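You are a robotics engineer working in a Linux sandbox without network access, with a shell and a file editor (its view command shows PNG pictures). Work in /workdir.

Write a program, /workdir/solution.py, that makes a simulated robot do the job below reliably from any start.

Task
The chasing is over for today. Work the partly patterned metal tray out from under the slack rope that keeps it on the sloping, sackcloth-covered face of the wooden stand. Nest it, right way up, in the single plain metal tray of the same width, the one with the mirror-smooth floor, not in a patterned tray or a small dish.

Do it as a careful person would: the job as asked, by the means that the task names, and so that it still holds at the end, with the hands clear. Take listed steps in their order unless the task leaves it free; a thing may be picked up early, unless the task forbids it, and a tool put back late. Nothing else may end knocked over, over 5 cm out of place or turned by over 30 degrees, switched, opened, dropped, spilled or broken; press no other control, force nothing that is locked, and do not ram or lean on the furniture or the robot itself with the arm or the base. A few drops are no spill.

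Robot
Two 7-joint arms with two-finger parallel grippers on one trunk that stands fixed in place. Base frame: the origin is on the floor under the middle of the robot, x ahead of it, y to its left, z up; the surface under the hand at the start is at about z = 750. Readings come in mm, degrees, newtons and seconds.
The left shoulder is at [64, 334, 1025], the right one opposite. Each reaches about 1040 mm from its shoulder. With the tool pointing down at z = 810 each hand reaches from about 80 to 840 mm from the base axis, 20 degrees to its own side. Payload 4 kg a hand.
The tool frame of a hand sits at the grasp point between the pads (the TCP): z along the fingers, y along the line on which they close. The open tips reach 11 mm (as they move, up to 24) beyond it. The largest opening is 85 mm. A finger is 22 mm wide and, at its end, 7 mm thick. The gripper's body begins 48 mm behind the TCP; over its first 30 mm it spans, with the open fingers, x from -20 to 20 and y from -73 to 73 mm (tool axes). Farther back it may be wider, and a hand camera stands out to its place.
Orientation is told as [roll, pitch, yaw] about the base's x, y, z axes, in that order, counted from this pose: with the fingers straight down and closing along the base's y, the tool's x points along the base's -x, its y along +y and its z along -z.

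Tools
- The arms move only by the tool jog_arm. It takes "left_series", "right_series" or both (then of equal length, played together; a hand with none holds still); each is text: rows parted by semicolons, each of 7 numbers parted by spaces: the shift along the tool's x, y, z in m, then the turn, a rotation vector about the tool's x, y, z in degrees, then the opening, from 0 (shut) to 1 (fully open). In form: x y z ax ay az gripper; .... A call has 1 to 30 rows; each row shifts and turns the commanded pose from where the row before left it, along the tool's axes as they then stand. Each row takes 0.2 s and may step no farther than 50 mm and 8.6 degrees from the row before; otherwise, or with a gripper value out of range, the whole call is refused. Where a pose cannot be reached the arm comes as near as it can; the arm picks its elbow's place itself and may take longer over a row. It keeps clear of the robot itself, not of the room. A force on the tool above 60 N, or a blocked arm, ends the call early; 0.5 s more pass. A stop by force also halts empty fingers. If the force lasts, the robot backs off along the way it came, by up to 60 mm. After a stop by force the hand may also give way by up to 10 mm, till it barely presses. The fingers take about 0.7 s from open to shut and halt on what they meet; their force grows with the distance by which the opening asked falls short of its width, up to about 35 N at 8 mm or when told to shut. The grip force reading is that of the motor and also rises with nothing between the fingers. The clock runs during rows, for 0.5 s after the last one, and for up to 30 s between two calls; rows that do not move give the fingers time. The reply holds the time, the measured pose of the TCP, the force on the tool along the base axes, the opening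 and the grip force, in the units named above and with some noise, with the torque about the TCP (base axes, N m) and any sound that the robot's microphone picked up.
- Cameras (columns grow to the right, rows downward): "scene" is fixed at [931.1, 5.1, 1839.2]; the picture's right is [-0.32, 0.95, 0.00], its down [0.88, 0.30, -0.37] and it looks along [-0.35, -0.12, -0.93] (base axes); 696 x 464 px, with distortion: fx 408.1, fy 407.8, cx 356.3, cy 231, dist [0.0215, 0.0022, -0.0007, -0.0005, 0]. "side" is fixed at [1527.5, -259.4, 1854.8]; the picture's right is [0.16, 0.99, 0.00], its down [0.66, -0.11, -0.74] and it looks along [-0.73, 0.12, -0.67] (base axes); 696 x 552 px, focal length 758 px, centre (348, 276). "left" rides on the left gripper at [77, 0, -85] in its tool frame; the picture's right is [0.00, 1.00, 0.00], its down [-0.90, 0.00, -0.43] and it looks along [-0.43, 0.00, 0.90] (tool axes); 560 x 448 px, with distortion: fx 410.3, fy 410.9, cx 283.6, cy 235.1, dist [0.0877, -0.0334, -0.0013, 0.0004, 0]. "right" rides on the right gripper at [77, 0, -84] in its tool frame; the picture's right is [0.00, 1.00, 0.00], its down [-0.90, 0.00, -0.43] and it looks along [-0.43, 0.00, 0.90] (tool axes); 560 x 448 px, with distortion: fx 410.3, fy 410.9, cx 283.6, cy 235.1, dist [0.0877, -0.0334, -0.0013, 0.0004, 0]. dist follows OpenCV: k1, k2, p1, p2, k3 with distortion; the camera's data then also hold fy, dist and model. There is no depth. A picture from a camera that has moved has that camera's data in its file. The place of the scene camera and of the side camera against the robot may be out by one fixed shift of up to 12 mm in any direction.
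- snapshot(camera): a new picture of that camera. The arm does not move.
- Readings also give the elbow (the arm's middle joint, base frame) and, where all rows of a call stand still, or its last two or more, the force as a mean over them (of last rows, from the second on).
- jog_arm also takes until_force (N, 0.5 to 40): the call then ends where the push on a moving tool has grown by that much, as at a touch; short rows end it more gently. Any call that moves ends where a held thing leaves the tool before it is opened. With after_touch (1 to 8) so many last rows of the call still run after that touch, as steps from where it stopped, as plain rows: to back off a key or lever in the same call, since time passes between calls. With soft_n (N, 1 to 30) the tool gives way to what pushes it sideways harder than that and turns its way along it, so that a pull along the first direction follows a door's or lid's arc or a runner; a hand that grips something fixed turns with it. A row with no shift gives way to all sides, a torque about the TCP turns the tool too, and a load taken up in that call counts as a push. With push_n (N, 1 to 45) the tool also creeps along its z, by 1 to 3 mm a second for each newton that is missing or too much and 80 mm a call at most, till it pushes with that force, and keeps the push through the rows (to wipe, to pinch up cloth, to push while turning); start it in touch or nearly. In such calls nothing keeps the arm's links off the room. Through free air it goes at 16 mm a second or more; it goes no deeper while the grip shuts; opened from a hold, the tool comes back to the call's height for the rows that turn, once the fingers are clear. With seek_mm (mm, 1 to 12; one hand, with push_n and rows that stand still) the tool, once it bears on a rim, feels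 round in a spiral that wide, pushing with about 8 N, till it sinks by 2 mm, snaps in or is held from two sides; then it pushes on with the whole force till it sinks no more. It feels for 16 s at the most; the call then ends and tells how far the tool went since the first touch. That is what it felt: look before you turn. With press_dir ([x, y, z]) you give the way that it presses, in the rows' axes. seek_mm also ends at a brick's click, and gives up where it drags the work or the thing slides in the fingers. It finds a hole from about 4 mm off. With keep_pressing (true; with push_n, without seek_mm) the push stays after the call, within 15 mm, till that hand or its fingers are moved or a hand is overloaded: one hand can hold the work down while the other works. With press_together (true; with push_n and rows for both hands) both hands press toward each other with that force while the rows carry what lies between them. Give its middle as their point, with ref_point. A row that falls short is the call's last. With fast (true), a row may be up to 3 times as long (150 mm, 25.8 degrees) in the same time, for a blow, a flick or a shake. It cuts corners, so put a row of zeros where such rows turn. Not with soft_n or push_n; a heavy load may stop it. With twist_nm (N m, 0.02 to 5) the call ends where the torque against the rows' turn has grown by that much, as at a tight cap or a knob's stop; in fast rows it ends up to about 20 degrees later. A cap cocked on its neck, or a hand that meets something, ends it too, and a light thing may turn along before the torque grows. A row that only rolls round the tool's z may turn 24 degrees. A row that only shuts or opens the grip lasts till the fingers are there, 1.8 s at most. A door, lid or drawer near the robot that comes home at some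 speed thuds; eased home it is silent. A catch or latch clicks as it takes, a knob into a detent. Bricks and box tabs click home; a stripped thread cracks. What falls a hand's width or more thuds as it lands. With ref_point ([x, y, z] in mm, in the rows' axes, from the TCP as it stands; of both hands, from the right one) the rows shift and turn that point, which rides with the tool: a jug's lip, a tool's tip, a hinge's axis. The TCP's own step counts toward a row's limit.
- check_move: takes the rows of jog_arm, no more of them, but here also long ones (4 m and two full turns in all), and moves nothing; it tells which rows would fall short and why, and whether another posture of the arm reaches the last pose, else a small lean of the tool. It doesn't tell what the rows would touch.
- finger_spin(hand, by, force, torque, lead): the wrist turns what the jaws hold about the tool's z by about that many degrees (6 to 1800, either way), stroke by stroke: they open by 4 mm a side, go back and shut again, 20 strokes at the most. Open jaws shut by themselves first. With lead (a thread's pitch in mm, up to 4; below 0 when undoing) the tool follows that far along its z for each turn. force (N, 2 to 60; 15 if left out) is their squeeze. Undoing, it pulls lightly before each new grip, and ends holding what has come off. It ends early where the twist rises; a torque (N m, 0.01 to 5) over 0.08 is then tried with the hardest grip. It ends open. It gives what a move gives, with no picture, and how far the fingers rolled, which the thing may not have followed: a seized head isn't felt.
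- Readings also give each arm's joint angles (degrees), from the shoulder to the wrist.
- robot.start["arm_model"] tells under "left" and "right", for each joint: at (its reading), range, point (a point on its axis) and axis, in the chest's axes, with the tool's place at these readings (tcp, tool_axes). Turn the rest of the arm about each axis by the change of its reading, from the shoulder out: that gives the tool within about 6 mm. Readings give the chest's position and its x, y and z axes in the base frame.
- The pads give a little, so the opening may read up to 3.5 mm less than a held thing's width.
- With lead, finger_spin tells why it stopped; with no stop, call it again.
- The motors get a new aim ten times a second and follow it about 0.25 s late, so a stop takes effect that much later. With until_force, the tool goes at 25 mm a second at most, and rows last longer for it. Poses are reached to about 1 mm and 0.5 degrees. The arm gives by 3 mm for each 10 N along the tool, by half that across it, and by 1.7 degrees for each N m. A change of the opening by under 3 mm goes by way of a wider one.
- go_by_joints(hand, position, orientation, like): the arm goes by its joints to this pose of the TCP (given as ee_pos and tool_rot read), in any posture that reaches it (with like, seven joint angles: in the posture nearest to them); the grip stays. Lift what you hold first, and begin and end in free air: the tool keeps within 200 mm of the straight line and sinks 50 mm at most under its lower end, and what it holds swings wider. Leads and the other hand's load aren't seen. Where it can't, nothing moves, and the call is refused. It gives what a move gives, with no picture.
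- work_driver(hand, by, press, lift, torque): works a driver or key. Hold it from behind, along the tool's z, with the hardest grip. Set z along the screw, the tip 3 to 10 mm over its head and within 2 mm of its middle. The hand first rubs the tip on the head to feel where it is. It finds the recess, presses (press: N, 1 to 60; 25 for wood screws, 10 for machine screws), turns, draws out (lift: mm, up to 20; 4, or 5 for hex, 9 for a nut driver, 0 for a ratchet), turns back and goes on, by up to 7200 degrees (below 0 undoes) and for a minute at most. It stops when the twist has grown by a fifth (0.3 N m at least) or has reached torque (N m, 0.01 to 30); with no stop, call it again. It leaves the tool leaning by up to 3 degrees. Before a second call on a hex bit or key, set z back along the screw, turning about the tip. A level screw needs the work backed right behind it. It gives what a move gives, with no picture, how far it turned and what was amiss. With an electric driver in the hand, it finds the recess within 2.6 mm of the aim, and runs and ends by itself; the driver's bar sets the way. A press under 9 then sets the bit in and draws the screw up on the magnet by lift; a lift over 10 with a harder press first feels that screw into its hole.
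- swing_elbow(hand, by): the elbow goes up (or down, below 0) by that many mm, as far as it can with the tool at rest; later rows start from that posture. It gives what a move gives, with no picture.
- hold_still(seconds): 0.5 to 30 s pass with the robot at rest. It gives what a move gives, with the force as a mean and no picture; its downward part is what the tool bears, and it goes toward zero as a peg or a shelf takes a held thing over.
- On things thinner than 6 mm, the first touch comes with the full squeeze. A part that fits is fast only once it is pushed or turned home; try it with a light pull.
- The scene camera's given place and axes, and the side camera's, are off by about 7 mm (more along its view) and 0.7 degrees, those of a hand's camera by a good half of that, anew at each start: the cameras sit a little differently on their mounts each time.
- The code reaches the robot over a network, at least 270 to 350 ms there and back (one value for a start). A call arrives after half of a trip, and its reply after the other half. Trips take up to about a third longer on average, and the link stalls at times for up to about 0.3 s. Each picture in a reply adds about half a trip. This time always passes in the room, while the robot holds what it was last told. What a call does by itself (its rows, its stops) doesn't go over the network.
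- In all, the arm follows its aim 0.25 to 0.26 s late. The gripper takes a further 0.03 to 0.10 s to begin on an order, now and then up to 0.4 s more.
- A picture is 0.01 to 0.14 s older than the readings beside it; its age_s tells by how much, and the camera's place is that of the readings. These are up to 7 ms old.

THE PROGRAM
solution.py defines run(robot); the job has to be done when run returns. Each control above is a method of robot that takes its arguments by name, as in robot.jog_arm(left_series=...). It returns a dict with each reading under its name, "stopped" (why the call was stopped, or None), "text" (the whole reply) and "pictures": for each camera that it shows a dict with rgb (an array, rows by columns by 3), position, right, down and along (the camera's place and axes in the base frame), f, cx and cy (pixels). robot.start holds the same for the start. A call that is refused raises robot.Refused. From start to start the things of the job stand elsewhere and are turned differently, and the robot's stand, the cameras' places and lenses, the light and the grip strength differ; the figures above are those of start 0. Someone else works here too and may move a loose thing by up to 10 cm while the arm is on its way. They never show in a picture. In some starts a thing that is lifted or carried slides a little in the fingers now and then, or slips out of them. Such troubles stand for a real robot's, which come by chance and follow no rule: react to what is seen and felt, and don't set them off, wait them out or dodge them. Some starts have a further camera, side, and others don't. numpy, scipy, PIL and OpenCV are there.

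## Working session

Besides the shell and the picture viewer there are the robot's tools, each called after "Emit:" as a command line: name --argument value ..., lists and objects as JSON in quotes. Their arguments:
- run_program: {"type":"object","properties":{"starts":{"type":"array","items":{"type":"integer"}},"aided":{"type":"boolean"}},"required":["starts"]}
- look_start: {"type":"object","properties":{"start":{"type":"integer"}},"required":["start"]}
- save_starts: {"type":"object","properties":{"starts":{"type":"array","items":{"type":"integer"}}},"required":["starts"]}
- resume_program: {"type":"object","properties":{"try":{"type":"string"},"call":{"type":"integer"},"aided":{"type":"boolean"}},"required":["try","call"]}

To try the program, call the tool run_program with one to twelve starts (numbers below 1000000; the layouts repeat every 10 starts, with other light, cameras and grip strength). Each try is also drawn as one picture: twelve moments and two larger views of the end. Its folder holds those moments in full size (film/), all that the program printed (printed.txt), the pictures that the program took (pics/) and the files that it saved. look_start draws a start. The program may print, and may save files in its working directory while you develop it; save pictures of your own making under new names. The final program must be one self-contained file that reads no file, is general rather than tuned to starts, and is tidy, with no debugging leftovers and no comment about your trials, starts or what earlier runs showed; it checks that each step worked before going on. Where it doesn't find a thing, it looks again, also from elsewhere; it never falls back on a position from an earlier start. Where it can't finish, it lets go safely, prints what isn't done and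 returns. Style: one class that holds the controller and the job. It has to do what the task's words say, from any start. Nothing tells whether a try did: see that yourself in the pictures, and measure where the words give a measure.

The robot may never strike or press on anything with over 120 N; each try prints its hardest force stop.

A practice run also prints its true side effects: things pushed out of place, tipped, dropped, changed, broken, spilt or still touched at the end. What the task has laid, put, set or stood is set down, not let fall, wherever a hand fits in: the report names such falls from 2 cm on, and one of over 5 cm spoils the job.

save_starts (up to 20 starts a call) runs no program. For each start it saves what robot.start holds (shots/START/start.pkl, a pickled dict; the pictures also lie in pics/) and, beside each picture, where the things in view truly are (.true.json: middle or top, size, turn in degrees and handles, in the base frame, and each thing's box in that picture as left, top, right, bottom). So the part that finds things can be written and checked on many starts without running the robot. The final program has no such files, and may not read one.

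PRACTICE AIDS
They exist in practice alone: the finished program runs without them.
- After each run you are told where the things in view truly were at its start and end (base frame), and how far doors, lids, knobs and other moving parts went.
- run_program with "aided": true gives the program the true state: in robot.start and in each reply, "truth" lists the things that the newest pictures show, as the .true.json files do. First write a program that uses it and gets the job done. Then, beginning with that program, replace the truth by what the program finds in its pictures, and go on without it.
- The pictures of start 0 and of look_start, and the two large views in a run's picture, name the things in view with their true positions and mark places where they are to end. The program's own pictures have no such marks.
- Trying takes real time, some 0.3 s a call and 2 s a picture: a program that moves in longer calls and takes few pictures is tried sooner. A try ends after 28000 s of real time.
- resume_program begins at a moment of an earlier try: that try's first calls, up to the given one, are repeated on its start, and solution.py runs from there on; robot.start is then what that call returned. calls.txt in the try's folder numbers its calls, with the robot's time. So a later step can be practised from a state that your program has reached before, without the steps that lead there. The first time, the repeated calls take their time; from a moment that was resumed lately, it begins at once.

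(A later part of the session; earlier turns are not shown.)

```bash
cd /workdir; sed -n 1,420p solution.py
```

```text
"""Works the part-chased tray out from under its rope and nests it in the plain tray.

Both hands pinch the tray's wall, one at each side. To reach the stand they come in skewed, the
fingers pointing forward; on the way back they swing square, to have room at the plain tray.

Lengths are in mm and angles in degrees. A tray's pose is a frame (place, axes) at the middle
of its rim, with z out of its hollow. A tool pose is a frame of the same kind.
"""
import cv2
import numpy as np
from scipy.optimize import least_squares
from scipy.spatial.transform import Rotation, Slerp

RIM, LIP, FLOOR = 145.0, 140.0, 114.0                   # tray: radii of its edge, wall top and floor
DEPTH, WALL = 28.0, 42.0                                # tray: depth, slope of the wall
BITE = 27.0                                             # how far a finger reaches down the wall
WEIGHT = 4.0                                            # tray: its weight in newtons
SMOOTH = 1.5                                            # the most roughness of a plain floor, seen from afar
WAY_OUT = ((7, 1, 1), (11, 1, 2), (14, 18, 3), (16, 46, 4))     # from the stand: pitch, slide and gap
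TABLE = 750.0
AHEAD, LEFT, UP = np.eye(3)
UPRIGHT = np.eye(3)
FREE = np.diag([30, 30, 30, 10, 10, 0.0])[:5]           # likely shifts and tilts of a tray in a fit
LEVEL = np.diag([30, 30, 30, 1, 1, 0.0])[:5]
TOOL_DOWN = np.diag([-1.0, 1.0, -1.0])
SIDE = {"left": 1, "right": -1}
SHOULDER = {hand: np.array([62.0, 330.0 * side, 1025.0]) for hand, side in SIDE.items()}
ELBOW_UP = [0, 10, 0, 80, 0, 50, 0]                     # joint angles of a working posture
REACH = 718.0                                           # most from the shoulder to the wrist
WRIST = 309.5                                           # from the wrist's middle to the TCP
CAMERA = (np.array([77.0, 0.0, -85.0]),                 # a hand's camera in its tool frame
          Rotation.from_euler("zy", [90, -25.5], degrees=True).as_matrix())


class TrayJob:
    def __init__(self, robot):
        self.robot = robot
        self.reading = robot.start
        self.cameras = [name for name in ("scene", "side", *SIDE) if name in robot.start["pictures"]]
        self.mount = {hand: np.zeros(6) for hand in SIDE}       # each camera's error on its mount
        self.open_views = {hand: [] for hand in SIDE}
        self.grip = {hand: 1.0 for hand in SIDE}
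        self.holders = []                                       # the hands that are on the tray
        self.trail = []                                         # the poses that it was carried through
        self.tray = self.stand = self.plain = None              # its pose now, at first; the plain tray's

    # ------------------------------------------------------------------ geometry

    @staticmethod
    def unit(v):
        v = np.asarray(v, float)
        return v / np.linalg.norm(v, axis=-1, keepdims=True)

    @staticmethod
    def turn(vector):
        """Rotation matrix of a rotation vector in degrees."""
        return Rotation.from_rotvec(np.radians(vector)).as_matrix()

    @staticmethod
    def angle(a, b):
        """Angle between two unit vectors."""
        return np.degrees(np.arccos(np.clip(a @ b, -1, 1)))

    def axes(self, normal, ahead=(1.0, 0.0, 0.0)):
        """Axes with z along the normal and x as near to `ahead` as that allows."""
        z = self.unit(normal)
        x = self.unit(ahead - z * (z @ ahead))
        return np.column_stack([x, np.cross(z, x), z])

    @staticmethod
    def circle(tray, radius=RIM, sunk=0.0, count=144):
        """Points and tangents of a circle on the tray, `sunk` below its rim."""
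        place, axes = tray
        a = np.linspace(0, 2 * np.pi, count, endpoint=False)
        out = np.column_stack([np.cos(a), np.sin(a)]) @ axes[:, :2].T
        along = np.column_stack([-np.sin(a), np.cos(a)]) @ axes[:, :2].T
        return place + radius * out - sunk * axes[:, 2], along

    # ------------------------------------------------------------------ cameras

    def make_view(self, picture, hand=None):
        """A picture made ready for measuring; a hand's picture also keeps the tool's pose."""
        lens = np.array([[picture["f"], 0, picture["cx"]],
                         [0, picture.get("fy", picture["f"]), picture["cy"]], [0, 0, 1.0]])
        dist = picture.get("dist")
        axes = np.column_stack([picture["right"], picture["down"], picture["along"]])
        image = np.sqrt(np.asarray(picture["rgb"], np.float32) / 255)
        view = {"lens": lens, "dist": np.zeros(5) if dist is None else np.array(dist, float),
                "place": np.array(picture["position"], float),
                "axes": Rotation.from_matrix(axes).as_matrix(),
                "image": cv2.GaussianBlur(image, (0, 0), 0.7), "hand": hand}
        if hand:
            view["tool"] = self.pose(hand)
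            view["opening"] = self.width(hand)
            view["given"] = view["place"], view["axes"]
        return view

    def remount(self, view, error):
        """The view with its camera shifted and turned off the given mount (tool axes)."""
        place, axes = view["given"]
        tool = view["tool"][1]
        return dict(view, place=place + tool @ error[:3], axes=self.turn(tool @ error[3:]) @ axes)

    @staticmethod
    def project(view, points):
        local = (points - view["place"]) @ view["axes"]
        depth = np.maximum(local[..., 2], 1.0)
        x, y = np.clip(local[..., 0] / depth, -1.3, 1.3), np.clip(local[..., 1] / depth, -1.3, 1.3)
        k1, k2, p1, p2, k3 = view["dist"]
        r2 = x * x + y * y
        gain = 1 + r2 * (k1 + r2 * (k2 + r2 * k3))
        bent = np.stack([x * gain + 2 * p1 * x * y + p2 * (r2 + 2 * x * x),
                         y * gain + p1 * (r2 + 2 * y * y) + 2 * p2 * x * y], axis=-1)
        return bent * np.diag(view["lens"])[:2] + view["lens"][:2, 2]

    @staticmethod
    def rays(view, pixels):
        flat = cv2.undistortPoints(np.asarray(pixels, float).reshape(-1, 1, 2), view["lens"], view["dist"])
        return np.column_stack([flat[:, 0], np.ones(len(flat))]) @ view["axes"].T

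    @staticmethod
    def sample(image, pixels):
        pixels = pixels.astype(np.float32)
        return cv2.remap(image, pixels[..., 0], pixels[..., 1], cv2.INTER_LINEAR,
                         borderMode=cv2.BORDER_REPLICATE)

    def in_sight(self, view, points):
        """Which points lie inside the picture, behind neither the camera's own fingers nor a covering tray."""
        pixels = self.project(view, points)
        size = view["image"].shape[1::-1]
        seen = np.all((pixels > 3) & (pixels < np.subtract(size, 4)), axis=1)
        if view["hand"]:
            place, axes = view["tool"]
            eye = (view["place"] - place) @ axes
            way = (points - view["place"]) @ axes
            half = view["opening"] / 2
            tip = 24 - 13 * (half / 42.5) ** 2
            for x in (-11, 0, 11):
                _, y, z = (eye + way * ((x - eye[0]) / np.minimum(way[:, :1], -1e-6))).T
                outer = half + 17 + 2.5 * np.maximum(tip - 38 - z, 0)
                seen &= ~((z < tip + 1) & (abs(y) > half - 3) & (abs(y) < outer))
        if "cover" in view:
            place, axes = view["cover"]
            eye, way = (view["place"] - place) @ axes, (points - view["place"]) @ axes
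            for radius, sunk in ((RIM, 0), (FLOOR, DEPTH)):
                crossing = eye - way * (eye[2] + sunk) / way[:, 2:]
                seen &= np.linalg.norm(crossing[:, :2], axis=1) > radius + 5
        return seen

    def find_edges(self, view, points, tangents, spread):
        """For each model point the likeliest edge across its curve: pixel, normal, offset, contrast."""
        pixels = self.project(view, points)
        along = self.unit(self.project(view, points + 0.5 * tangents) - pixels + 1e-9)
        across = np.column_stack([along[:, 1], -along[:, 0]])
        steps = np.arange(-3 * spread - 1, 3 * spread + 1.1, 0.5)
        line = pixels[:, None] + steps[None, :, None] * across[:, None]
        profile = sum(self.sample(view["image"], line + k * along[:, None]) for k in (-1.5, 0, 1.5)) / 3
        slope = 2 * np.linalg.norm(np.gradient(profile, axis=1), axis=2)
        before, at, after = slope[:, :-2], slope[:, 1:-1], slope[:, 2:]
        peaks = np.where((at >= before) & (at > after), at, 0)
        best = np.argmax(np.sqrt(peaks) * np.exp(-steps[1:-1] ** 2 / (2 * spread ** 2)), axis=1)
        pick = np.arange(len(best)), best
        fine = 0.25 * (after[pick] - before[pick]) / np.maximum(2 * at[pick] - before[pick] - after[pick], 1e-9)
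        offset = steps[1:-1][best] + np.clip(fine, -0.25, 0.25)
        return pixels + across * offset[:, None], across, offset, peaks[pick]

    def pad_outline(self, view):
        """Edges of the open finger pads: points, tangents, and which of them run lengthwise."""
        half = view["opening"] / 2
        lines = []
        for s in (-1, 1):
            lines += [((11, s * (half + 1.5), -24), (11, s * (half + 1.5), 5), 12),
                      ((11, s * (half + 6.7), -24), (11, s * (half + 6.7), 5), 12),
                      ((-11, s * half, -14), (-11, s * half, 4), 8),
                      ((11, s * (half + 2.2), -26), (11, s * (half + 6), -26), 6),
                      ((11, s * (half + 0.7), 8.1), (11, s * (half + 6), 8.1), 6)]
        points = np.vstack([np.linspace(a, b, n) for a, b, n in lines])
        tangents = np.vstack([np.tile(self.unit(np.subtract(b, a)), (n, 1)) for a, b, n in lines])
        place, axes = view["tool"]
        return place + points @ axes.T, tangents @ axes.T, tangents[:, 2] > 0.5

    def calibrate(self, views):
        """Measures how a hand's camera sits on its mount, from the open pads in its pictures."""
        outlines = [self.pad_outline(view) for view in views]
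        lengthwise = outlines[0][2]

        def best_shift(shifts, used):
            total = 0
            for view, (points, tangents, _) in zip(views, outlines):
                view = self.remount(view, np.zeros(6))
                across = self.find_edges(view, points[used], tangents[used], 1)[1]
                pixels = self.project(view, points[used] - (shifts @ view["tool"][1].T)[:, None])
                step = self.sample(view["image"], pixels + across) - self.sample(view["image"], pixels - across)
                total = total + np.sqrt(np.minimum(np.linalg.norm(step, axis=2), 0.15)).mean(axis=1)
            return shifts[np.argmax(total)]

        shift = best_shift(np.mgrid[-13:13.1:0.4, -10:10.1:0.25, 0:1].reshape(3, -1).T, lengthwise)
        shift = best_shift(shift + np.outer(np.arange(-18, 18.1, 0.25), UP), ~lengthwise)
        shift = best_shift(shift + np.mgrid[-2:2.1:0.4, -1:1.1:0.25, -3:3.1:0.5].reshape(3, -1).T,
                           np.ones_like(lengthwise))
        error = np.r_[shift, 0, 0, 0]
        for spread in (2, 1.5, 1):
            found = [self.find_edges(self.remount(view, error), points, tangents, spread)
                     for view, (points, tangents, _) in zip(views, outlines)]

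            def misfit(e):
                parts = [np.minimum(contrast / 0.03, 1)
                         * np.sum((self.project(self.remount(view, e), outline[0]) - edge) * across, axis=1)
                         for view, outline, (edge, across, _, contrast) in zip(views, outlines, found)]
                return np.r_[np.concatenate(parts), e[:3] / 10, e[3:] * 2]

            error = least_squares(misfit, error, loss="soft_l1", f_scale=0.4).x
        self.mount[views[0]["hand"]] = error

    # ------------------------------------------------------------------ finding trays

    def tilts(self, around, most, step):
        """Normals on a grid round the given one."""
        axes = self.axes(around)
        span = np.arange(-(most // step), most // step + 1) * step
        return [axes @ self.turn([a, b, 0])[:, 2] for a in span for b in span if np.hypot(a, b) <= most]

    @staticmethod
    def long_edges(view):
        """Marks the pixels on long, smooth edges, and gives the direction across the edge at each."""
        dx, dy = (cv2.Sobel(view["image"], cv2.CV_32F, *order) for order in ((1, 0), (0, 1)))
        xx, xy, yy = (cv2.GaussianBlur((a * b).sum(axis=2), (0, 0), 2.0) for a, b in ((dx, dx), (dx, dy), (dy, dy)))
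        channel = np.argmax(dx ** 2 + dy ** 2, axis=2)[..., None]
        dx, dy = ((1000 * np.take_along_axis(d, channel, 2)[..., 0]).astype(np.int16) for d in (dx, dy))
        straight = np.hypot(xx - yy, 2 * xy) > 0.65 * (xx + yy)
        return (cv2.Canny(dx, dy, 70, 150, L2gradient=True) > 0) & straight, np.arctan2(2 * xy, xx - yy) / 2

    def edge_rays(self, view, box):
        """Rays to the long edges round a box, and the normals of the sheets they span."""
        marked, across = self.long_edges(view)
        rows, cols = np.nonzero(marked)
        pixels = np.column_stack([cols, rows]).astype(float)
        outline = self.project(view, box)
        near = np.all((pixels >= outline.min(axis=0)) & (pixels <= outline.max(axis=0)), axis=1)
        if near.sum() < 50:
            return None
        across = across[rows[near], cols[near]]
        ray = self.rays(view, pixels[near])
        return ray, np.cross(ray, self.rays(view, pixels[near] + np.column_stack([-np.sin(across), np.cos(across)])))

    def vote_rims(self, view, normals, low, high, keep):
        """Circles of the tray's width that the picture's edges vote for, with the middle in a box."""
        def corners(margin):
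            return np.array(np.meshgrid(*zip(low - margin, high + margin))).reshape(3, -1).T

        edges = self.edge_rays(view, corners(np.array([RIM, RIM, RIM / 2])))
        if edges is None:
            return []
        ray, sheet = edges
        cell = 4.0
        found = []
        for normal in normals:
            axes = self.axes(normal)
            box = (corners(0) - view["place"]) @ axes
            first, last = box.min(axis=0), box.max(axis=0)
            size = ((last - first)[:2] / cell).astype(int) + 1
            local = ray @ axes
            facing = local[:, 2] < -0.1
            spot = local[facing, :2] / -local[facing, 2:]
            inward = self.unit(sheet[facing] @ axes[:, :2] + 1e-15)
            spot = np.vstack([spot, spot]).T.astype(np.float32) / cell
            inward = ((RIM * np.vstack([inward, -inward]) - first[:2]).T / cell + 1).astype(np.float32)
            height = max(-last[2], 40.0)
            while height < -first[2]:
                i, j = (np.clip(height * spot[k] + inward[k], 0, size[k] + 1).astype(int) for k in (0, 1))
                votes = np.bincount(i * (size[1] + 2) + j, minlength=(size + 2).prod()).reshape(size + 2)
                votes = cv2.GaussianBlur(votes[1:-1, 1:-1].astype(np.float32), (0, 0), 1.0)
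                for _ in range(3):
                    _, most, _, (j, i) = cv2.minMaxLoc(votes)
                    offset = axes @ [first[0] + cell * (i + 0.5), first[1] + cell * (j + 0.5), -height]
                    place = view["place"] + offset
                    if most > 0 and np.all((place >= low) & (place <= high)):
                        found.append((most * np.linalg.norm(offset), place, axes))
                    votes[max(i - 10, 0):i + 11, max(j - 10, 0):j + 11] = 0
                height *= 1.025
        picked = []
        for _, place, axes in sorted(found, key=lambda item: -item[0]):
            way = self.unit(place - view["place"])
            same = [(p, a) for p, a in picked if np.linalg.norm(np.cross(p - place, way)) < 60]
            if len(same) < 5 and all(np.linalg.norm(place - p) > 25 or self.angle(axes[:, 2], a[:, 2]) > 12
                                     for p, a in same):
                picked.append((place, axes))
                if len(picked) == keep:
                    break
        return picked

    def displace(self, tray, motion, pivot):
        """A tray's pose after a shift and a turn about a pivot, all in its own frame."""
        turn = self.turn(motion[3:])
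        return self.compose(tray, (pivot - turn @ pivot + motion[:3], turn))

    def fit_edges(self, model, count, spreads):
        """The unknowns, each likely within 1 of 0, with which a model's tray has its rim on its views' edges."""
        unknowns = np.zeros(count)
        for spread in spreads:
            views, tray = model(unknowns)
            points, tangents = self.circle(tray)
            found = [(self.in_sight(view, points), *self.find_edges(view, points, tangents, spread))
                     for view in views]

            def misfit(values):
                views, tray = model(values)
                rim = self.circle(tray)[0]
                off = np.concatenate([seen * np.minimum(contrast / 0.06, 1)
                                      * np.sum((self.project(view, rim) - edge) * across, axis=1)
                                      for view, (seen, edge, across, _, contrast) in zip(views, found)])
                return np.r_[np.sign(off) * spread / 2 * np.sqrt(np.log1p((2 * off / spread) ** 2)), values]

            unknowns = least_squares(misfit, unknowns, max_nfev=12).x
        return unknowns

    def fit_rim(self, views, tray, ways=FREE, pivot=np.zeros(3), spreads=(3, 2, 1.5, 1, 1)):
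        """Moves a tray's pose along the given ways till its rim lies on the edges of all the views."""
        def model(values):
            return views, self.displace(tray, values @ ways, pivot)

        return model(self.fit_edges(model, len(ways), spreads))[1]

    def align_cameras(self, views, tray):
        """Turns each hand's camera about its pads, which calibrate cannot tell, till the views agree on the tray."""
        def mounts(values):
            return {hand: self.mount[hand] + np.r_[self.turn(turn) @ CAMERA[0] - CAMERA[0], turn]
                    for hand, turn in zip(SIDE, 0.2 * values[5:].reshape(2, 3))}

        def model(values):
            errors = mounts(values)
            return ([self.remount(view, errors[view["hand"]]) for view in views],
                    self.displace(tray, values[:5] @ FREE, np.zeros(3)))

        values = self.fit_edges(model, 11, (4, 3, 2, 1.5, 1, 1))
        tray = model(values)[1]
        self.mount = mounts(values)
        return tray

    def support(self, view, tray, least=50):
        """The share of the rim's points in sight, counted as `least` at least, that show as an edge."""
        points, tangents = self.circle(tray)
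        seen = self.in_sight(view, points)
        _, _, offset, contrast = self.find_edges(view, points, tangents, 1)
        return np.sum(seen * np.minimum(contrast / 0.06, 1) * np.exp(-offset ** 2 / 2)) / max(seen.sum(), least)

    def roughness(self, view, tray):
        """How patterned the tray's floor looks, glare left out: near 0 for a smooth one."""
        grey = view["image"].mean(axis=2)
        grain = cv2.GaussianBlur(abs(grey - cv2.GaussianBlur(grey, (0, 0), 2.0)), (0, 0), 1.5)
        points = np.vstack([self.circle(tray, radius, DEPTH, int(radius))[0] for radius in range(30, 106, 8)])
        pixels = self.project(view, points[self.in_sight(view, points)])[None]
        if pixels.shape[1] < 150:
            return np.inf
        light = self.sample(grey, pixels)[0]
        grain = (self.sample(grain, pixels)[0] / (light + 0.05))[light < 0.93]
        return 100 * np.percentile(grain, 35) if len(grain) > 60 else np.inf

    def spot_trays(self, view, normals, low, high, keep=10, ways=FREE):
        """The trays that one picture shows with their middle in a box: (support, pose), best first."""
        low, high = np.array(low, float), np.array(high, float)
        found = []
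        for guess in self.vote_rims(view, normals, low, high, keep):
            tray = self.fit_rim([view], guess, ways)
            # The circle may be the floor's edge of a tray that lies nearer.
            nearer = view["place"] + (tray[0] - view["place"]) * FLOOR / RIM + DEPTH * tray[1][:, 2]
            outer = self.fit_rim([view], (nearer, tray[1]), ways)
            if self.support(view, outer) > max(self.support(view, tray) - 0.1, 0.6):
                tray = outer
            if np.all((tray[0] > low - 15) & (tray[0] < high + 15)):
                found.append((self.support(view, tray), tray))
        picked = []
        for support, tray in sorted(found, key=lambda item: -item[0]):
            if all(np.linalg.norm(tray[0] - other[0]) > 40 for _, other in picked):
                picked.append((support, tray))
        return picked

    # ------------------------------------------------------------------ moving

    def pose(self, hand):
        """The measured pose of a hand."""
        turned = Rotation.from_euler("xyz", self.reading[hand + "_tool_rot"], degrees=True)
        return np.array(self.reading[hand + "_ee_pos"], float), turned.as_matrix() @ TOOL_DOWN

    def width(self, hand):
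        return self.reading[hand + "_gripper_width"]

    @staticmethod
    def compose(outer, inner):
        """A frame given within another one, in the outer one's own terms."""
        return outer[0] + outer[1] @ inner[0], outer[1] @ inner[1]

    @staticmethod
    def invert(frame):
        return -frame[1].T @ frame[0], frame[1].T

    @staticmethod
    def legs(paths, step, turn):
        """Cuts the hands' paths into legs that set off and end gently, with one frame for each row."""
        places = {hand: np.array([place for place, _ in path]) for hand, path in paths.items()}
        turns = {hand: Rotation.from_matrix([axes for _, axes in path]) for hand, path in paths.items()}
        costs = [np.linalg.norm(np.diff(p, axis=0), axis=1) / step for p in places.values()]
        costs += [np.degrees((t[:-1].inv() * t[1:]).magnitude()) / turn for t in turns.values()]
        marks = np.r_[0, np.cumsum(np.max(costs, axis=0) + 1e-6)]
        ends = np.linspace(0, marks[-1], int(marks[-1] // 28) + 2)
        for first, last in zip(ends, ends[1:]):
            rows = np.arange(1, np.ceil(last - first) + 3)
            speed = np.minimum(np.minimum(rows, rows[::-1]), 3)
            at = np.minimum(first + (last - first) * np.cumsum(speed) / speed.sum(), marks[-1])
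            yield {hand: list(zip(np.column_stack([np.interp(at, marks, column) for column in places[hand].T]),
                                  Slerp(marks, turns[hand])(at).as_matrix())) for hand in paths}

    @staticmethod
    def series(start, frames, grip):
        """The text of the rows that lead from `start` through the frames."""
        rows = []
        for frame in frames:
            shift = start[1].T @ (frame[0] - start[0]) / 1000
            spin = Rotation.from_matrix(start[1].T @ frame[1]).as_rotvec(degrees=True)
            rows.append(" ".join(f"{value:.6f}" for value in (*shift, *spin, grip)))
```

```bash
cd /workdir; sed -n 420,830p solution.py
```

```text
            rows.append(" ".join(f"{value:.6f}" for value in (*shift, *spin, grip)))
            start = frame
        return ";".join(rows)

    def move(self, paths, step=45.0, turn=8.0, **options):
        """Leads each hand through its poses, both in step. Returns why they were stopped, or None."""
        starts = {hand: self.pose(hand) for hand in paths}
        for leg in self.legs({hand: [starts[hand], *path] for hand, path in paths.items()}, step, turn):
            rows = {hand + "_series": self.series(starts[hand], leg[hand], self.grip[hand]) for hand in leg}
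            self.reading = self.robot.jog_arm(**rows, **options)
            if self.reading["stopped"]:
                break
            starts = {hand: frames[-1] for hand, frames in leg.items()}
        return self.reading["stopped"]

    def set_grip(self, hands, opening):
        self.grip.update(dict.fromkeys(hands, opening))
        rows = ";".join([f"0 0 0 0 0 0 {opening}"] * 4)
        self.reading = self.robot.jog_arm(**{hand + "_series": rows for hand in hands})

    def travel(self, hand, pose):
        """Takes an empty hand to a pose in free air: straight, or by its joints if it must turn far or falls short."""
        if not self.is_near(self.pose(hand), pose) and self.angle(pose[1][:, 0], self.pose(hand)[1][:, 0]) < 90:
            self.move({hand: [pose]})
        if self.is_near(self.pose(hand), pose):
            return
        orientation = Rotation.from_matrix(pose[1] @ TOOL_DOWN).as_euler("xyz", degrees=True)
        try:
            self.reading = self.robot.go_by_joints(hand=hand, position=pose[0].tolist(),
                                                   orientation=orientation.tolist(), like=ELBOW_UP)
        except self.robot.Refused:
            self.move({hand: [pose]}, until_force=12)

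    @staticmethod
    def is_near(frame, other, within=20):
        return (np.linalg.norm(frame[0] - other[0]) < within
                and Rotation.from_matrix(frame[1].T @ other[1]).magnitude() < np.radians(5))

    def stretch(self, hand, pose):
        """How far the wrist stands from the shoulder at a tool pose."""
        return np.linalg.norm(pose[0] - WRIST * pose[1][:, 2] - SHOULDER[hand])

    def gaze(self, eye, target, down):
        """The tool pose that puts a hand's camera at `eye`, looking at the target."""
        axes = self.axes(target - eye, down) @ self.turn(-90 * UP) @ CAMERA[1].T
        return eye - axes @ CAMERA[0], axes

    def look(self, camera):
        """A new view; a hand's first few with open fingers also serve to calibrate its camera."""
        picture = self.robot.snapshot(camera=camera)["pictures"][camera]
        if camera not in SIDE:
            return self.make_view(picture)
        view = self.make_view(picture, camera)
        if view["opening"] > 83 and len(self.open_views[camera]) < 4:
            self.open_views[camera].append(view)
            self.calibrate(self.open_views[camera])
        return self.remount(view, self.mount[camera])

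    # ------------------------------------------------------------------ looking for the trays

    def stand_ready(self):
        """Draws the hands back to where they hide nothing, and points them down."""
        for hand, side in SIDE.items():
            place = np.array([380.0, 340.0 * side, 1250.0])
            if not self.is_near(self.pose(hand), (place, TOOL_DOWN)):
                self.grip[hand] = 1.0
                start, axes = self.pose(hand)
                raised = np.r_[0.6 * start[:2] + 0.4 * place[:2], max(start[2], place[2])]
                self.move({hand: [(raised, axes), (place, axes)]})
                self.travel(hand, (place, TOOL_DOWN))

    def search_views(self, spots):
        """Sets of views to search: of all cameras with the hands drawn back, then from above each spot."""
        self.stand_ready()
        yield [self.look(camera) for camera in self.cameras]
        for spot in spots:
            hand = "left" if spot[1] > 0 else "right"
            eye = np.array([spot[0] - 100, 0.8 * spot[1], 1400.0])
            self.travel(hand, self.gaze(eye, np.array(spot, float), SHOULDER[hand] - eye))
            view = self.look(hand)
            self.stand_ready()
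            yield [view, self.look("scene")]

    def find_plain_tray(self):
        """The pose of the tray on the table whose floor is smooth."""
        level = TABLE + DEPTH + 4
        for views in self.search_views([(x, y, level) for x in (450, 750) for y in (-300, 0, 300)]):
            found = [(self.roughness(view, tray), tray) for view in views
                     for support, tray in self.spot_trays(view, [UP], [250, -800, level - 18],
                                                          [950, 800, level + 25], 6, LEVEL) if support > 0.68]
            roughness, tray = min(found, key=lambda item: item[0], default=(np.inf, None))
            if roughness < SMOOTH:
                return tray[0], UPRIGHT
        raise RuntimeError("the plain tray was not found")

    def work_tray_guesses(self):
        """Trays on the stand's sloping face and, once it has been handled, patterned ones by the plain tray."""
        sloping = [n for n in self.tilts(self.turn(30 * LEFT)[:, 2], 32, 8) if 17 < self.angle(n, UP) < 43]
        for views in self.search_views([(820, y, 1020) for y in (0, -220, 220)]):
            for view in views:
                found = self.spot_trays(view, sloping, [600, -550, 900], [1050, 550, 1150])[:1]
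                if self.stand and view["axes"][2, 2] < -0.8:    # only from above does a pattern show surely
                    near = self.spot_trays(view, self.tilts(UP, 16, 8), self.plain[0] - [150, 300, 15],
                                           self.plain[0] + [150, 300, 45])
                    found += [item for item in near if SMOOTH < self.roughness(view, item[1]) < np.inf][:1]
                yield from (tray for support, tray in found if support > 0.7)

    def find_work_tray(self):
        for guess in self.work_tray_guesses():
            if self.measure_work_tray(guess):
                return
            self.stand_ready()
        raise RuntimeError("the part-patterned tray was not found")

    def best_fit(self, views, guesses, ways=FREE, pivot=np.zeros(3), least=50):
        """Fits each guess to all the views together; gives the best one's mean support and its pose."""
        trays = [self.fit_rim(views, guess, ways, pivot, (6, 4, 3, 2, 1.5, 1, 1)) for guess in guesses]
        found = [(np.mean([self.support(view, tray, least) for view in views]), tray) for tray in trays]
        support, (place, axes) = max(found, key=lambda item: item[0])
        return support, (place, self.axes(axes[:, 2]))

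    def guesses_near(self, views, tray, normals, span, ways=FREE):
        """A tray's supposed pose, and the clearest tray that each view shows near it."""
        return [tray] + [found for view in views for _, found in
                         self.spot_trays(view, normals, tray[0] - span, tray[0] + span, 5, ways)[:1]]

    def measure_work_tray(self, guess, eyes=((-200, 160, 380), (-90, 270, 250))):
        """Measures the tray near a guessed pose, each free hand looking from these offsets. Tells if it is there."""
        views = [self.look(hand) for hand in SIDE if hand in self.holders or not eyes]
        for hand in self.free_hands():
            for offset in eyes:
                eye = guess[0] + np.multiply(offset, [1, SIDE[hand], 1])
                eye[0] = max(eye[0], 400)
                self.travel(hand, self.gaze(eye, guess[0], SHOULDER[hand] - eye))
                views.append(self.look(hand))
        views = [self.remount(view, self.mount[view["hand"]]) for view in views]
        support, tray = self.best_fit(views, self.guesses_near(views, guess, self.tilts(guess[1][:, 2], 8, 4), 120))
        if support < 0.42:
            return False
        self.tray = self.align_cameras(views, tray) if len(views) > 3 else tray
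        return True

    def measure_held_tray(self):
        """Corrects the pose of the tray that both hands hold for what it has slid between the pads."""
        views = [self.look(hand) for hand in SIDE]
        pivot = LIP / np.tan(np.radians(WALL)) * UP
        guesses = [self.displace(self.tray, np.array([0, 0, 0, roll, pitch, 0]), pivot)
                   for roll in (-4, 0, 4) for pitch in (-8, -4, 0, 4, 8)]
        support, tray = self.best_fit(views, guesses, np.diag([3, 1, 2, 4, 4, 0.0])[:5], pivot)
        if support > 0.55:
            self.tray = tray

    def measure_plain_tray(self):
        """Finds the plain tray anew, looking past the held one. Tells whether it was seen."""
        for cameras in (SIDE, self.cameras):
            views = [dict(self.look(camera), cover=self.tray) for camera in cameras]
            guesses = self.guesses_near(views, self.plain, [UP], np.array([150, 150, 15]), LEVEL)
            views = [view for view in views if self.in_sight(view, self.circle(self.plain)[0]).sum() > 50]
            if views:
                support, plain = self.best_fit(views, guesses, LEVEL)
                if support > 0.55:
                    self.plain = plain[0], UPRIGHT
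                    return True
        return False

    def plain_tray_stayed(self):
        """Whether the arcs of the plain tray that show beside the held one lie where they were measured."""
        views = [dict(self.look(hand), cover=self.tray) for hand in SIDE]
        support, plain = self.best_fit(views, [self.plain], LEVEL, least=20)
        return support > 0.4 and np.linalg.norm(plain[0] - self.plain[0]) < 14

    def is_nested(self):
        """Whether the tray lies at the plain one's place, and level, as it does only when it is down in it."""
        return np.linalg.norm(self.tray[0] - self.plain[0]) < 30 and self.angle(self.tray[1][:, 2], UP) < 3.5

    # ------------------------------------------------------------------ holding

    def free_hands(self):
        return [hand for hand in SIDE if hand not in self.holders]

    def wall(self, hand):
        """Where a hand holds the tray or is to hold it: the way out, the way down the wall, the wall's normal."""
        out = SIDE[hand] * LEFT
        if hand in self.holders:
            place, axes = self.compose(self.invert(self.tray), self.pose(hand))
            out = self.unit((place + 7 * axes[:, 2]) * [1, 1, 0])
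        cos, sin = np.cos(np.radians(WALL)), np.sin(np.radians(WALL))
        return out, -cos * out - sin * UP, cos * UP - sin * out

    def pinch(self, hand, skew, offset=0.0):
        """The tool's pose for a hold on the tray's wall, the fingers skewed forward along it."""
        out, down, _ = self.wall(hand)
        along = SIDE[hand] * np.cross(out, UP)
        cos, sin = np.cos(np.radians(skew)), np.sin(np.radians(skew))
        z, x = cos * down + sin * along, cos * along - sin * down
        tip = LIP * out + (BITE - 11 * sin) * down + 14 * sin * along
        return self.compose(self.tray, (tip - 24 * z + offset, np.column_stack([x, np.cross(z, x), z])))

    def least_skew(self, hand, start, offset=0.0):
        """The least skew, from `start` on, with which a hand reaches its hold."""
        return next((skew for skew in range(start, 76)
                     if self.stretch(hand, self.pinch(hand, skew, offset)) < REACH), 76)

    def slip_over(self, hand, skew, deepest):
        """Slips a hand's fingers over the wall, till the lower one meets the ground or they are deep enough."""
        _, down, normal = self.wall(hand)
        above, before, near = (self.pinch(hand, self.least_skew(hand, skew, offset), offset) for offset in
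                               (-31 * down + 25 * UP, -31 * down - normal, -15 * down - normal))
        self.grip[hand] = 0.2
        self.move({hand: [above]})
        if not self.is_near(self.pose(hand), above):
            raise RuntimeError("the tray is out of reach")
        if not self.move({hand: [before, near]}, 4, 2, until_force=5):
            self.move({hand: [self.pinch(hand, skew, depth * down) for depth in (-5, deepest)]}, 2, 1, until_force=3)
            depth = (self.pose(hand)[0] - self.pinch(hand, skew)[0]) @ self.tray[1] @ down
            if -10 < depth < 10:
                self.move({hand: [self.pinch(hand, skew, depth * down + normal)]}, 2)
                self.holders.append(hand)
                return
        self.move({hand: [before, above]}, 10)
        raise RuntimeError("the fingers did not get over the tray's wall")

    def take(self, skews, deepest):
        """Pinches the wall with these hands, at these skews."""
        for hand, skew in skews.items():
            self.slip_over(hand, skew, deepest)
        self.set_grip(skews, 0.0)
        self.check_hold()

    def check_hold(self):
        """Shuts a grip that has come slack, and makes sure that each hand has the wall between its pads."""
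        if any(self.reading[hand + "_grip_force"] < 8 for hand in self.holders):
            self.set_grip(self.holders, 0.0)
        if not all(1.0 < self.width(hand) < 9 for hand in self.holders):
            raise RuntimeError("a hand has no hold of the tray")

    def carry(self, path, step=40.0, turn=5.0, **options):
        """Leads the held tray through its poses. Returns why it was stopped, or None."""
        holds = {hand: self.compose(self.invert(self.tray), self.pose(hand)) for hand in self.holders}
        paths = {hand: [self.compose(pose, hold) for pose in path] for hand, hold in holds.items()}
        stopped = self.move(paths, step, turn, **options)
        places, axes = zip(*(self.compose(self.pose(hand), self.invert(hold)) for hand, hold in holds.items()))
        self.tray = np.mean(places, axis=0), Rotation.from_matrix(axes).mean().as_matrix()
        return stopped

    def bring(self, path, step=40.0, turn=5.0):
        """Carries the tray through its poses, and makes sure that it got there, held and caught on nothing."""
        self.trail += [self.tray, *path[:-1]]
        for _ in range(3):
            self.carry(path, step, turn)
            self.check_hold()
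            pull = sum(np.array(self.reading[hand + "_force"]) for hand in self.holders) + WEIGHT * UP
            if np.linalg.norm(pull) > 11:
                raise RuntimeError("the tray is caught on something")
            if self.is_near(self.tray, path[-1], 8):
                return
            path = path[-1:]
        raise RuntimeError("the tray could not be carried on")

    def swing_square(self):
        """Swings both hands round their holds till they face each other across the tray."""
        self.measure_held_tray()
        poses = {hand: [self.pinch(hand, 0, self.wall(hand)[1])] for hand in SIDE}
        if all(self.move(poses, 5, 5) for _ in range(3)):
            raise RuntimeError("the hands could not be swung round")
        self.check_hold()

    def let_go(self):
        """Eases the grips, slides the fingers out along the wall, so that the tray settles, and stands clear."""
        outward = {hand: -self.tray[1] @ self.wall(hand)[1] for hand in self.holders}
        far = max(self.tray[0][0] - 600, 0) / 300               # far ahead, the hands must also draw back
        self.set_grip(outward, 0.12)
        self.holders = []
        for out, shift, step in ((38, -20 * far * self.tray[1][:, 0], 4), (70, 130 * (UP - far * AHEAD), 45)):
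            self.move({hand: [(self.pose(hand)[0] + out * way + shift, self.pose(hand)[1])]
                       for hand, way in outward.items()}, step)

    # ------------------------------------------------------------------ the job

    def over_board(self, pitch, slide, gap, lean=0):
        """The tray's pose with its foot raised, its top slid down the board and its floor just over it.

        A lean raises the foot by so much more and tips the tray to the left or, below 0, to the right.
        """
        turned = np.zeros(3), self.turn(-(pitch + abs(lean)) * LEFT) @ self.turn(-0.4 * lean * AHEAD)
        top = self.circle(turned)[0][:, 0].min()
        lowest = self.circle(turned, FLOOR, DEPTH)[0][:, 2].min()
        place = np.array([slide - RIM - top, slide * lean / 16, gap - DEPTH - lowest])
        return self.compose(self.stand, (place, turned[1]))

    def leaning_to(self, hand, step):
        """A step of the way out, with the least lean that brings the tray within a hand's reach."""
        hold = self.compose(self.invert(self.tray), self.pinch(hand, 57))
        poses = [self.over_board(*step, SIDE[hand] * lean) for lean in range(15)]
        return next((pose for pose in poses if self.stretch(hand, self.compose(pose, hold)) < REACH - 3), poses[-1])

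    def work_free(self):
        """Raises the tray's foot over the blocks that bear it, and slides its top out from under the rope."""
        self.stand = self.tray
        skews = {hand: self.least_skew(hand, 45) for hand in SIDE}
        self.take({hand: skew for hand, skew in skews.items() if skew <= max(60, min(skews.values()))}, 11)
        path = [self.over_board(*step) for step in WAY_OUT]
        for hand in self.free_hands():
            path = [self.leaning_to(hand, step) for step in WAY_OUT]
            self.add_hand(hand, path[0])
        self.bring(path, 8, 3)

    def add_hand(self, hand, raised):
        """Raises the tray's foot with one hand, so that the other, which could not reach it, can take hold too."""
        for _ in range(3):
            self.bring([raised], 8, 3)
            if self.measure_work_tray(self.tray) and self.is_near(self.tray, raised, 16):
                skew = self.least_skew(hand, 57)
                if skew <= 60:
                    self.take({hand: skew}, 3)
                    return
        raise RuntimeError("the tray did not come within the second hand's reach")

    def lift_off(self):
        """Lifts the tray clear of the rope's nails, and brings it back over the stand's ridge."""
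        x, y, z = self.stand[0]
        middle = np.clip(y, -110, 110)
        self.bring([(self.tray[0] + [12, np.clip(middle - y, -20, 20), 92], self.turn(-4 * LEFT))], 25)
        self.bring([(np.array([x - 30, middle, z + 165]), UPRIGHT)])
        self.bring([(np.array([x - 310, (middle + self.plain[0][1]) / 2, z + 175]), UPRIGHT)])

    def way_over_plain(self, height):
        """The tray's way to a height over the plain one, keeping off the stand."""
        start, goal = self.tray[0], self.plain[0] + height * UP
        places = np.array([[start[0], start[1], max(start[2], goal[2])], goal])
        places[:, 0] = np.minimum(places[:, 0], self.stand[0][0] - 400)
        return [(place, UPRIGHT) for place in places]

    def aim_at_plain(self):
        """Brings the tray low over the plain one, which may have been moved meanwhile."""
        for height in (300, 370, 335, 370):
            before = self.plain
            self.bring(self.way_over_plain(height))
            if self.measure_plain_tray():
                self.bring([(self.plain[0] + 170 * UP, UPRIGHT), (self.plain[0] + 100 * UP, UPRIGHT)])
                if self.plain_tray_stayed() or (height > 300 and self.is_near(self.plain, before, 10)):
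                    return
        raise RuntimeError("the plain tray was not found again")

    def nest(self):
        """Lowers the tray till the lower fingers touch the plain one's rim, and lets it settle into it."""
        self.aim_at_plain()
        place = self.plain[0]
        self.bring([(place + 45 * UP, UPRIGHT)], 30)
        for _ in range(3):
            self.carry([(place + 2 * UP, UPRIGHT)], 3, until_force=4)
            if self.tray[0][2] < place[2] + 33:
                self.carry([(self.tray[0] + 4 * UP, self.tray[1])], 3)
                self.let_go()
                return
        raise RuntimeError("the tray did not go down into the plain one")

    def put_down(self):
        """Sets a held tray back on the stand or, if it is past that, down where it was to go, and lets go."""
        if any(self.width(hand) > 1 for hand in self.holders):
            if self.tray[0][0] > self.stand[0][0] - 200:
                path = self.trail[::-1]
            else:
                path = [*self.way_over_plain(170), (self.plain[0] + 170 * UP, UPRIGHT), self.plain]
            for pose in path:
                self.carry([pose], 5, 2, until_force=6)
        if self.holders:
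            self.let_go()

    def attempt(self):
        """Goes through the job once, from wherever the tray lies. Tells whether it ends nested."""
        self.plain = self.plain or self.find_plain_tray()
        self.find_work_tray()
        if self.is_nested():
            return True
        self.trail = []
        if self.tray[0][2] > TABLE + 150:
            self.work_free()
            self.lift_off()
            self.swing_square()
        elif max(self.least_skew(hand, 0) for hand in SIDE) == 0 and self.tray[0][0] < self.stand[0][0] - 370:
            self.take(dict.fromkeys(SIDE, 0), 3)
            if min(self.width(hand) for hand in SIDE) > 5.8:    # two walls in each hand: it is nested
                self.let_go()
                return True
            self.bring([(self.tray[0] + 80 * UP, UPRIGHT)], 15)
        else:
            raise RuntimeError("the tray lies where the hands have no room")
        self.nest()
        self.set_grip(SIDE, 1.0)
        return self.measure_work_tray((self.plain[0] + 5 * UP, UPRIGHT), eyes=()) and self.is_nested()

    def do_job(self):
        for _ in range(4):
            try:
                if self.attempt():
                    print("Done: the tray is nested in the plain one.")
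                    return
                trouble = "the tray does not lie nested"
            except (RuntimeError, self.robot.Refused) as error:
                trouble = error
                self.put_down()
            print(f"Trouble: {trouble}.")
        self.stand_ready()
        print(f"Not done: the tray is not nested in the plain one ({trouble}).")


def run(robot):
    TrayJob(robot).do_job()
```

```bash
cd /workdir; ls runs/030_start404 runs/030_start404/pics | head -100; cat runs/030_start404/printed.txt; cut -c1-150 runs/030_start404/calls.txt
```

```text
runs/030_start404:
calls.txt
film
film.png
pics
printed.txt
solution.py

runs/030_start404/pics:
000_left.json
000_left.png
000_right.json
000_right.png
000_scene.json
000_scene.png
000_side.json
000_side.png
004_scene.json
004_scene.png
005_side.json
005_side.png
006_left.json
006_left.png
007_right.json
007_right.png
008_scene.json
008_scene.png
009_side.json
009_side.png
010_left.json
010_left.png
011_right.json
011_right.png
015_left.json
015_left.png
018_left.json
018_left.png
022_right.json
022_right.png
025_right.json
025_right.png
034_left.json
034_left.png
036_left.json
036_left.png
039_right.json
039_right.png
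041_right.json
041_right.png
051_right.json
051_right.png
055_scene.json
055_scene.png
058_left.json
058_left.png
062_left.json
062_left.png
066_right.json
066_right.png
070_right.json
070_right.png
078_right.json
078_right.png
082_scene.json
082_scene.png
085_left.json
085_left.png
088_left.json
088_left.png
091_right.json
091_right.png
095_right.json
095_right.png
103_left.json
103_left.png
106_scene.json
106_scene.png
108_left.json
108_left.png
110_left.json
110_left.png
113_right.json
113_right.png
115_right.json
115_right.png
123_left.json
123_left.png
125_right.json
125_right.png
127_right.json
127_right.png
139_left.json
139_left.png
140_right.json
140_right.png
143_left.json
143_left.png
144_right.json
144_right.png
146_left.json
Done: the tray is nested in the plain one.
1 3.2 s jog_arm
2 7.0 s jog_arm
3 7.4 s snapshot
4 7.9 s snapshot
5 8.3 s snapshot
6 9.0 s snapshot
7 12.2 s snapshot
8 12.8 s snapshot
9 13.3 s snapshot
10 14.0 s snapshot
11 32.5 s jog_arm
12 32.9 s snapshot
13 35.1 s jog_arm
14 35.5 s snapshot
15 40.1 s jog_arm
16 40.5 s snapshot
17 42.5 s jog_arm
18 42.9 s snapshot
19 50.0 s jog_arm
20 53.3 s jog_arm
21 55.0 s jog_arm
22 57.0 s jog_arm
23 66.5 s go_by_joints
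24 66.8 s snapshot
25 69.0 s jog_arm
26 69.3 s snapshot
27 78.1 s go_by_joints
28 78.5 s snapshot
29 80.7 s jog_arm
30 81.1 s snapshot
31 88.8 s jog_arm
32 99.7 s go_by_joints
33 103.7 s jog_arm
34 115.9 s go_by_joints
35 127.4 s go_by_joints
36 127.8 s snapshot
37 131.7 s jog_arm
38 140.8 s go_by_joints
39 141.2 s snapshot
40 148.2 s jog_arm
41 148.6 s snapshot
42 150.2 s jog_arm
43 150.5 s snapshot
44 168.3 s jog_arm
45 168.6 s snapshot
46 169.8 s jog_arm
47 171.3 s jog_arm
48 171.7 s snapshot
49 175.5 s jog_arm
50 177.2 s jog_arm
51 180.4 s jog_arm
52 190.1 s go_by_joints
53 198.7 s go_by_joints
54 199.1 s snapshot
55 202.3 s jog_arm
56 210.5 s go_by_joints
57 210.8 s snapshot
58 217.7 s jog_arm
59 218.2 s snapshot
60 219.9 s jog_arm
61 220.2 s snapshot
62 229.4 s go_by_joints
63 229.7 s snapshot
64 231.5 s jog_arm
65 233.1 s jog_arm
66 233.4 s snapshot
67 237.2 s jog_arm
68 238.9 s jog_arm
69 243.7 s jog_arm
70 251.6 s go_by_joints
71 261.1 s go_by_joints
72 261.4 s snapshot
73 264.6 s jog_arm
74 272.8 s go_by_joints
75 273.2 s snapshot
76 284.6 s go_by_joints
77 284.9 s snapshot
78 287.3 s jog_arm
79 287.6 s snapshot
80 296.5 s go_by_joints
81 296.8 s snapshot
82 299.2 s jog_arm
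83 299.5 s snapshot
84 306.4 s jog_arm
85 309.7 s jog_arm
86 313.5 s jog_arm
87 315.3 s jog_arm
88 317.4 s jog_arm
89 320.0 s jog_arm
90 320.3 s snapshot
91 322.6 s jog_arm
92 323.0 s snapshot
93 325.2 s jog_arm
94 325.6 s snapshot
95 330.7 s jog_arm
96 334.2 s jog_arm
97 337.6 s jog_arm
98 339.0 s jog_arm
99 341.3 s jog_arm
100 344.1 s jog_arm
101 346.3 s jog_arm
102 348.4 s jog_arm
103 351.9 s jog_arm
104 352.3 s snapshot
105 352.9 s snapshot
106 358.2 s jog_arm
107 360.7 s jog_arm
108 361.1 s snapshot
109 361.6 s snapshot
110 365.6 s jog_arm
111 366.0 s snapshot
112 366.5 s snapshot
113 368.7 s jog_arm
114 372.2 s jog_arm
115 373.9 s jog_arm
116 375.9 s jog_arm
117 379.2 s jog_arm
118 381.6 s jog_arm
119 383.9 s jog_arm
120 384.2 s snapshot
121 384.7 s snapshot
```

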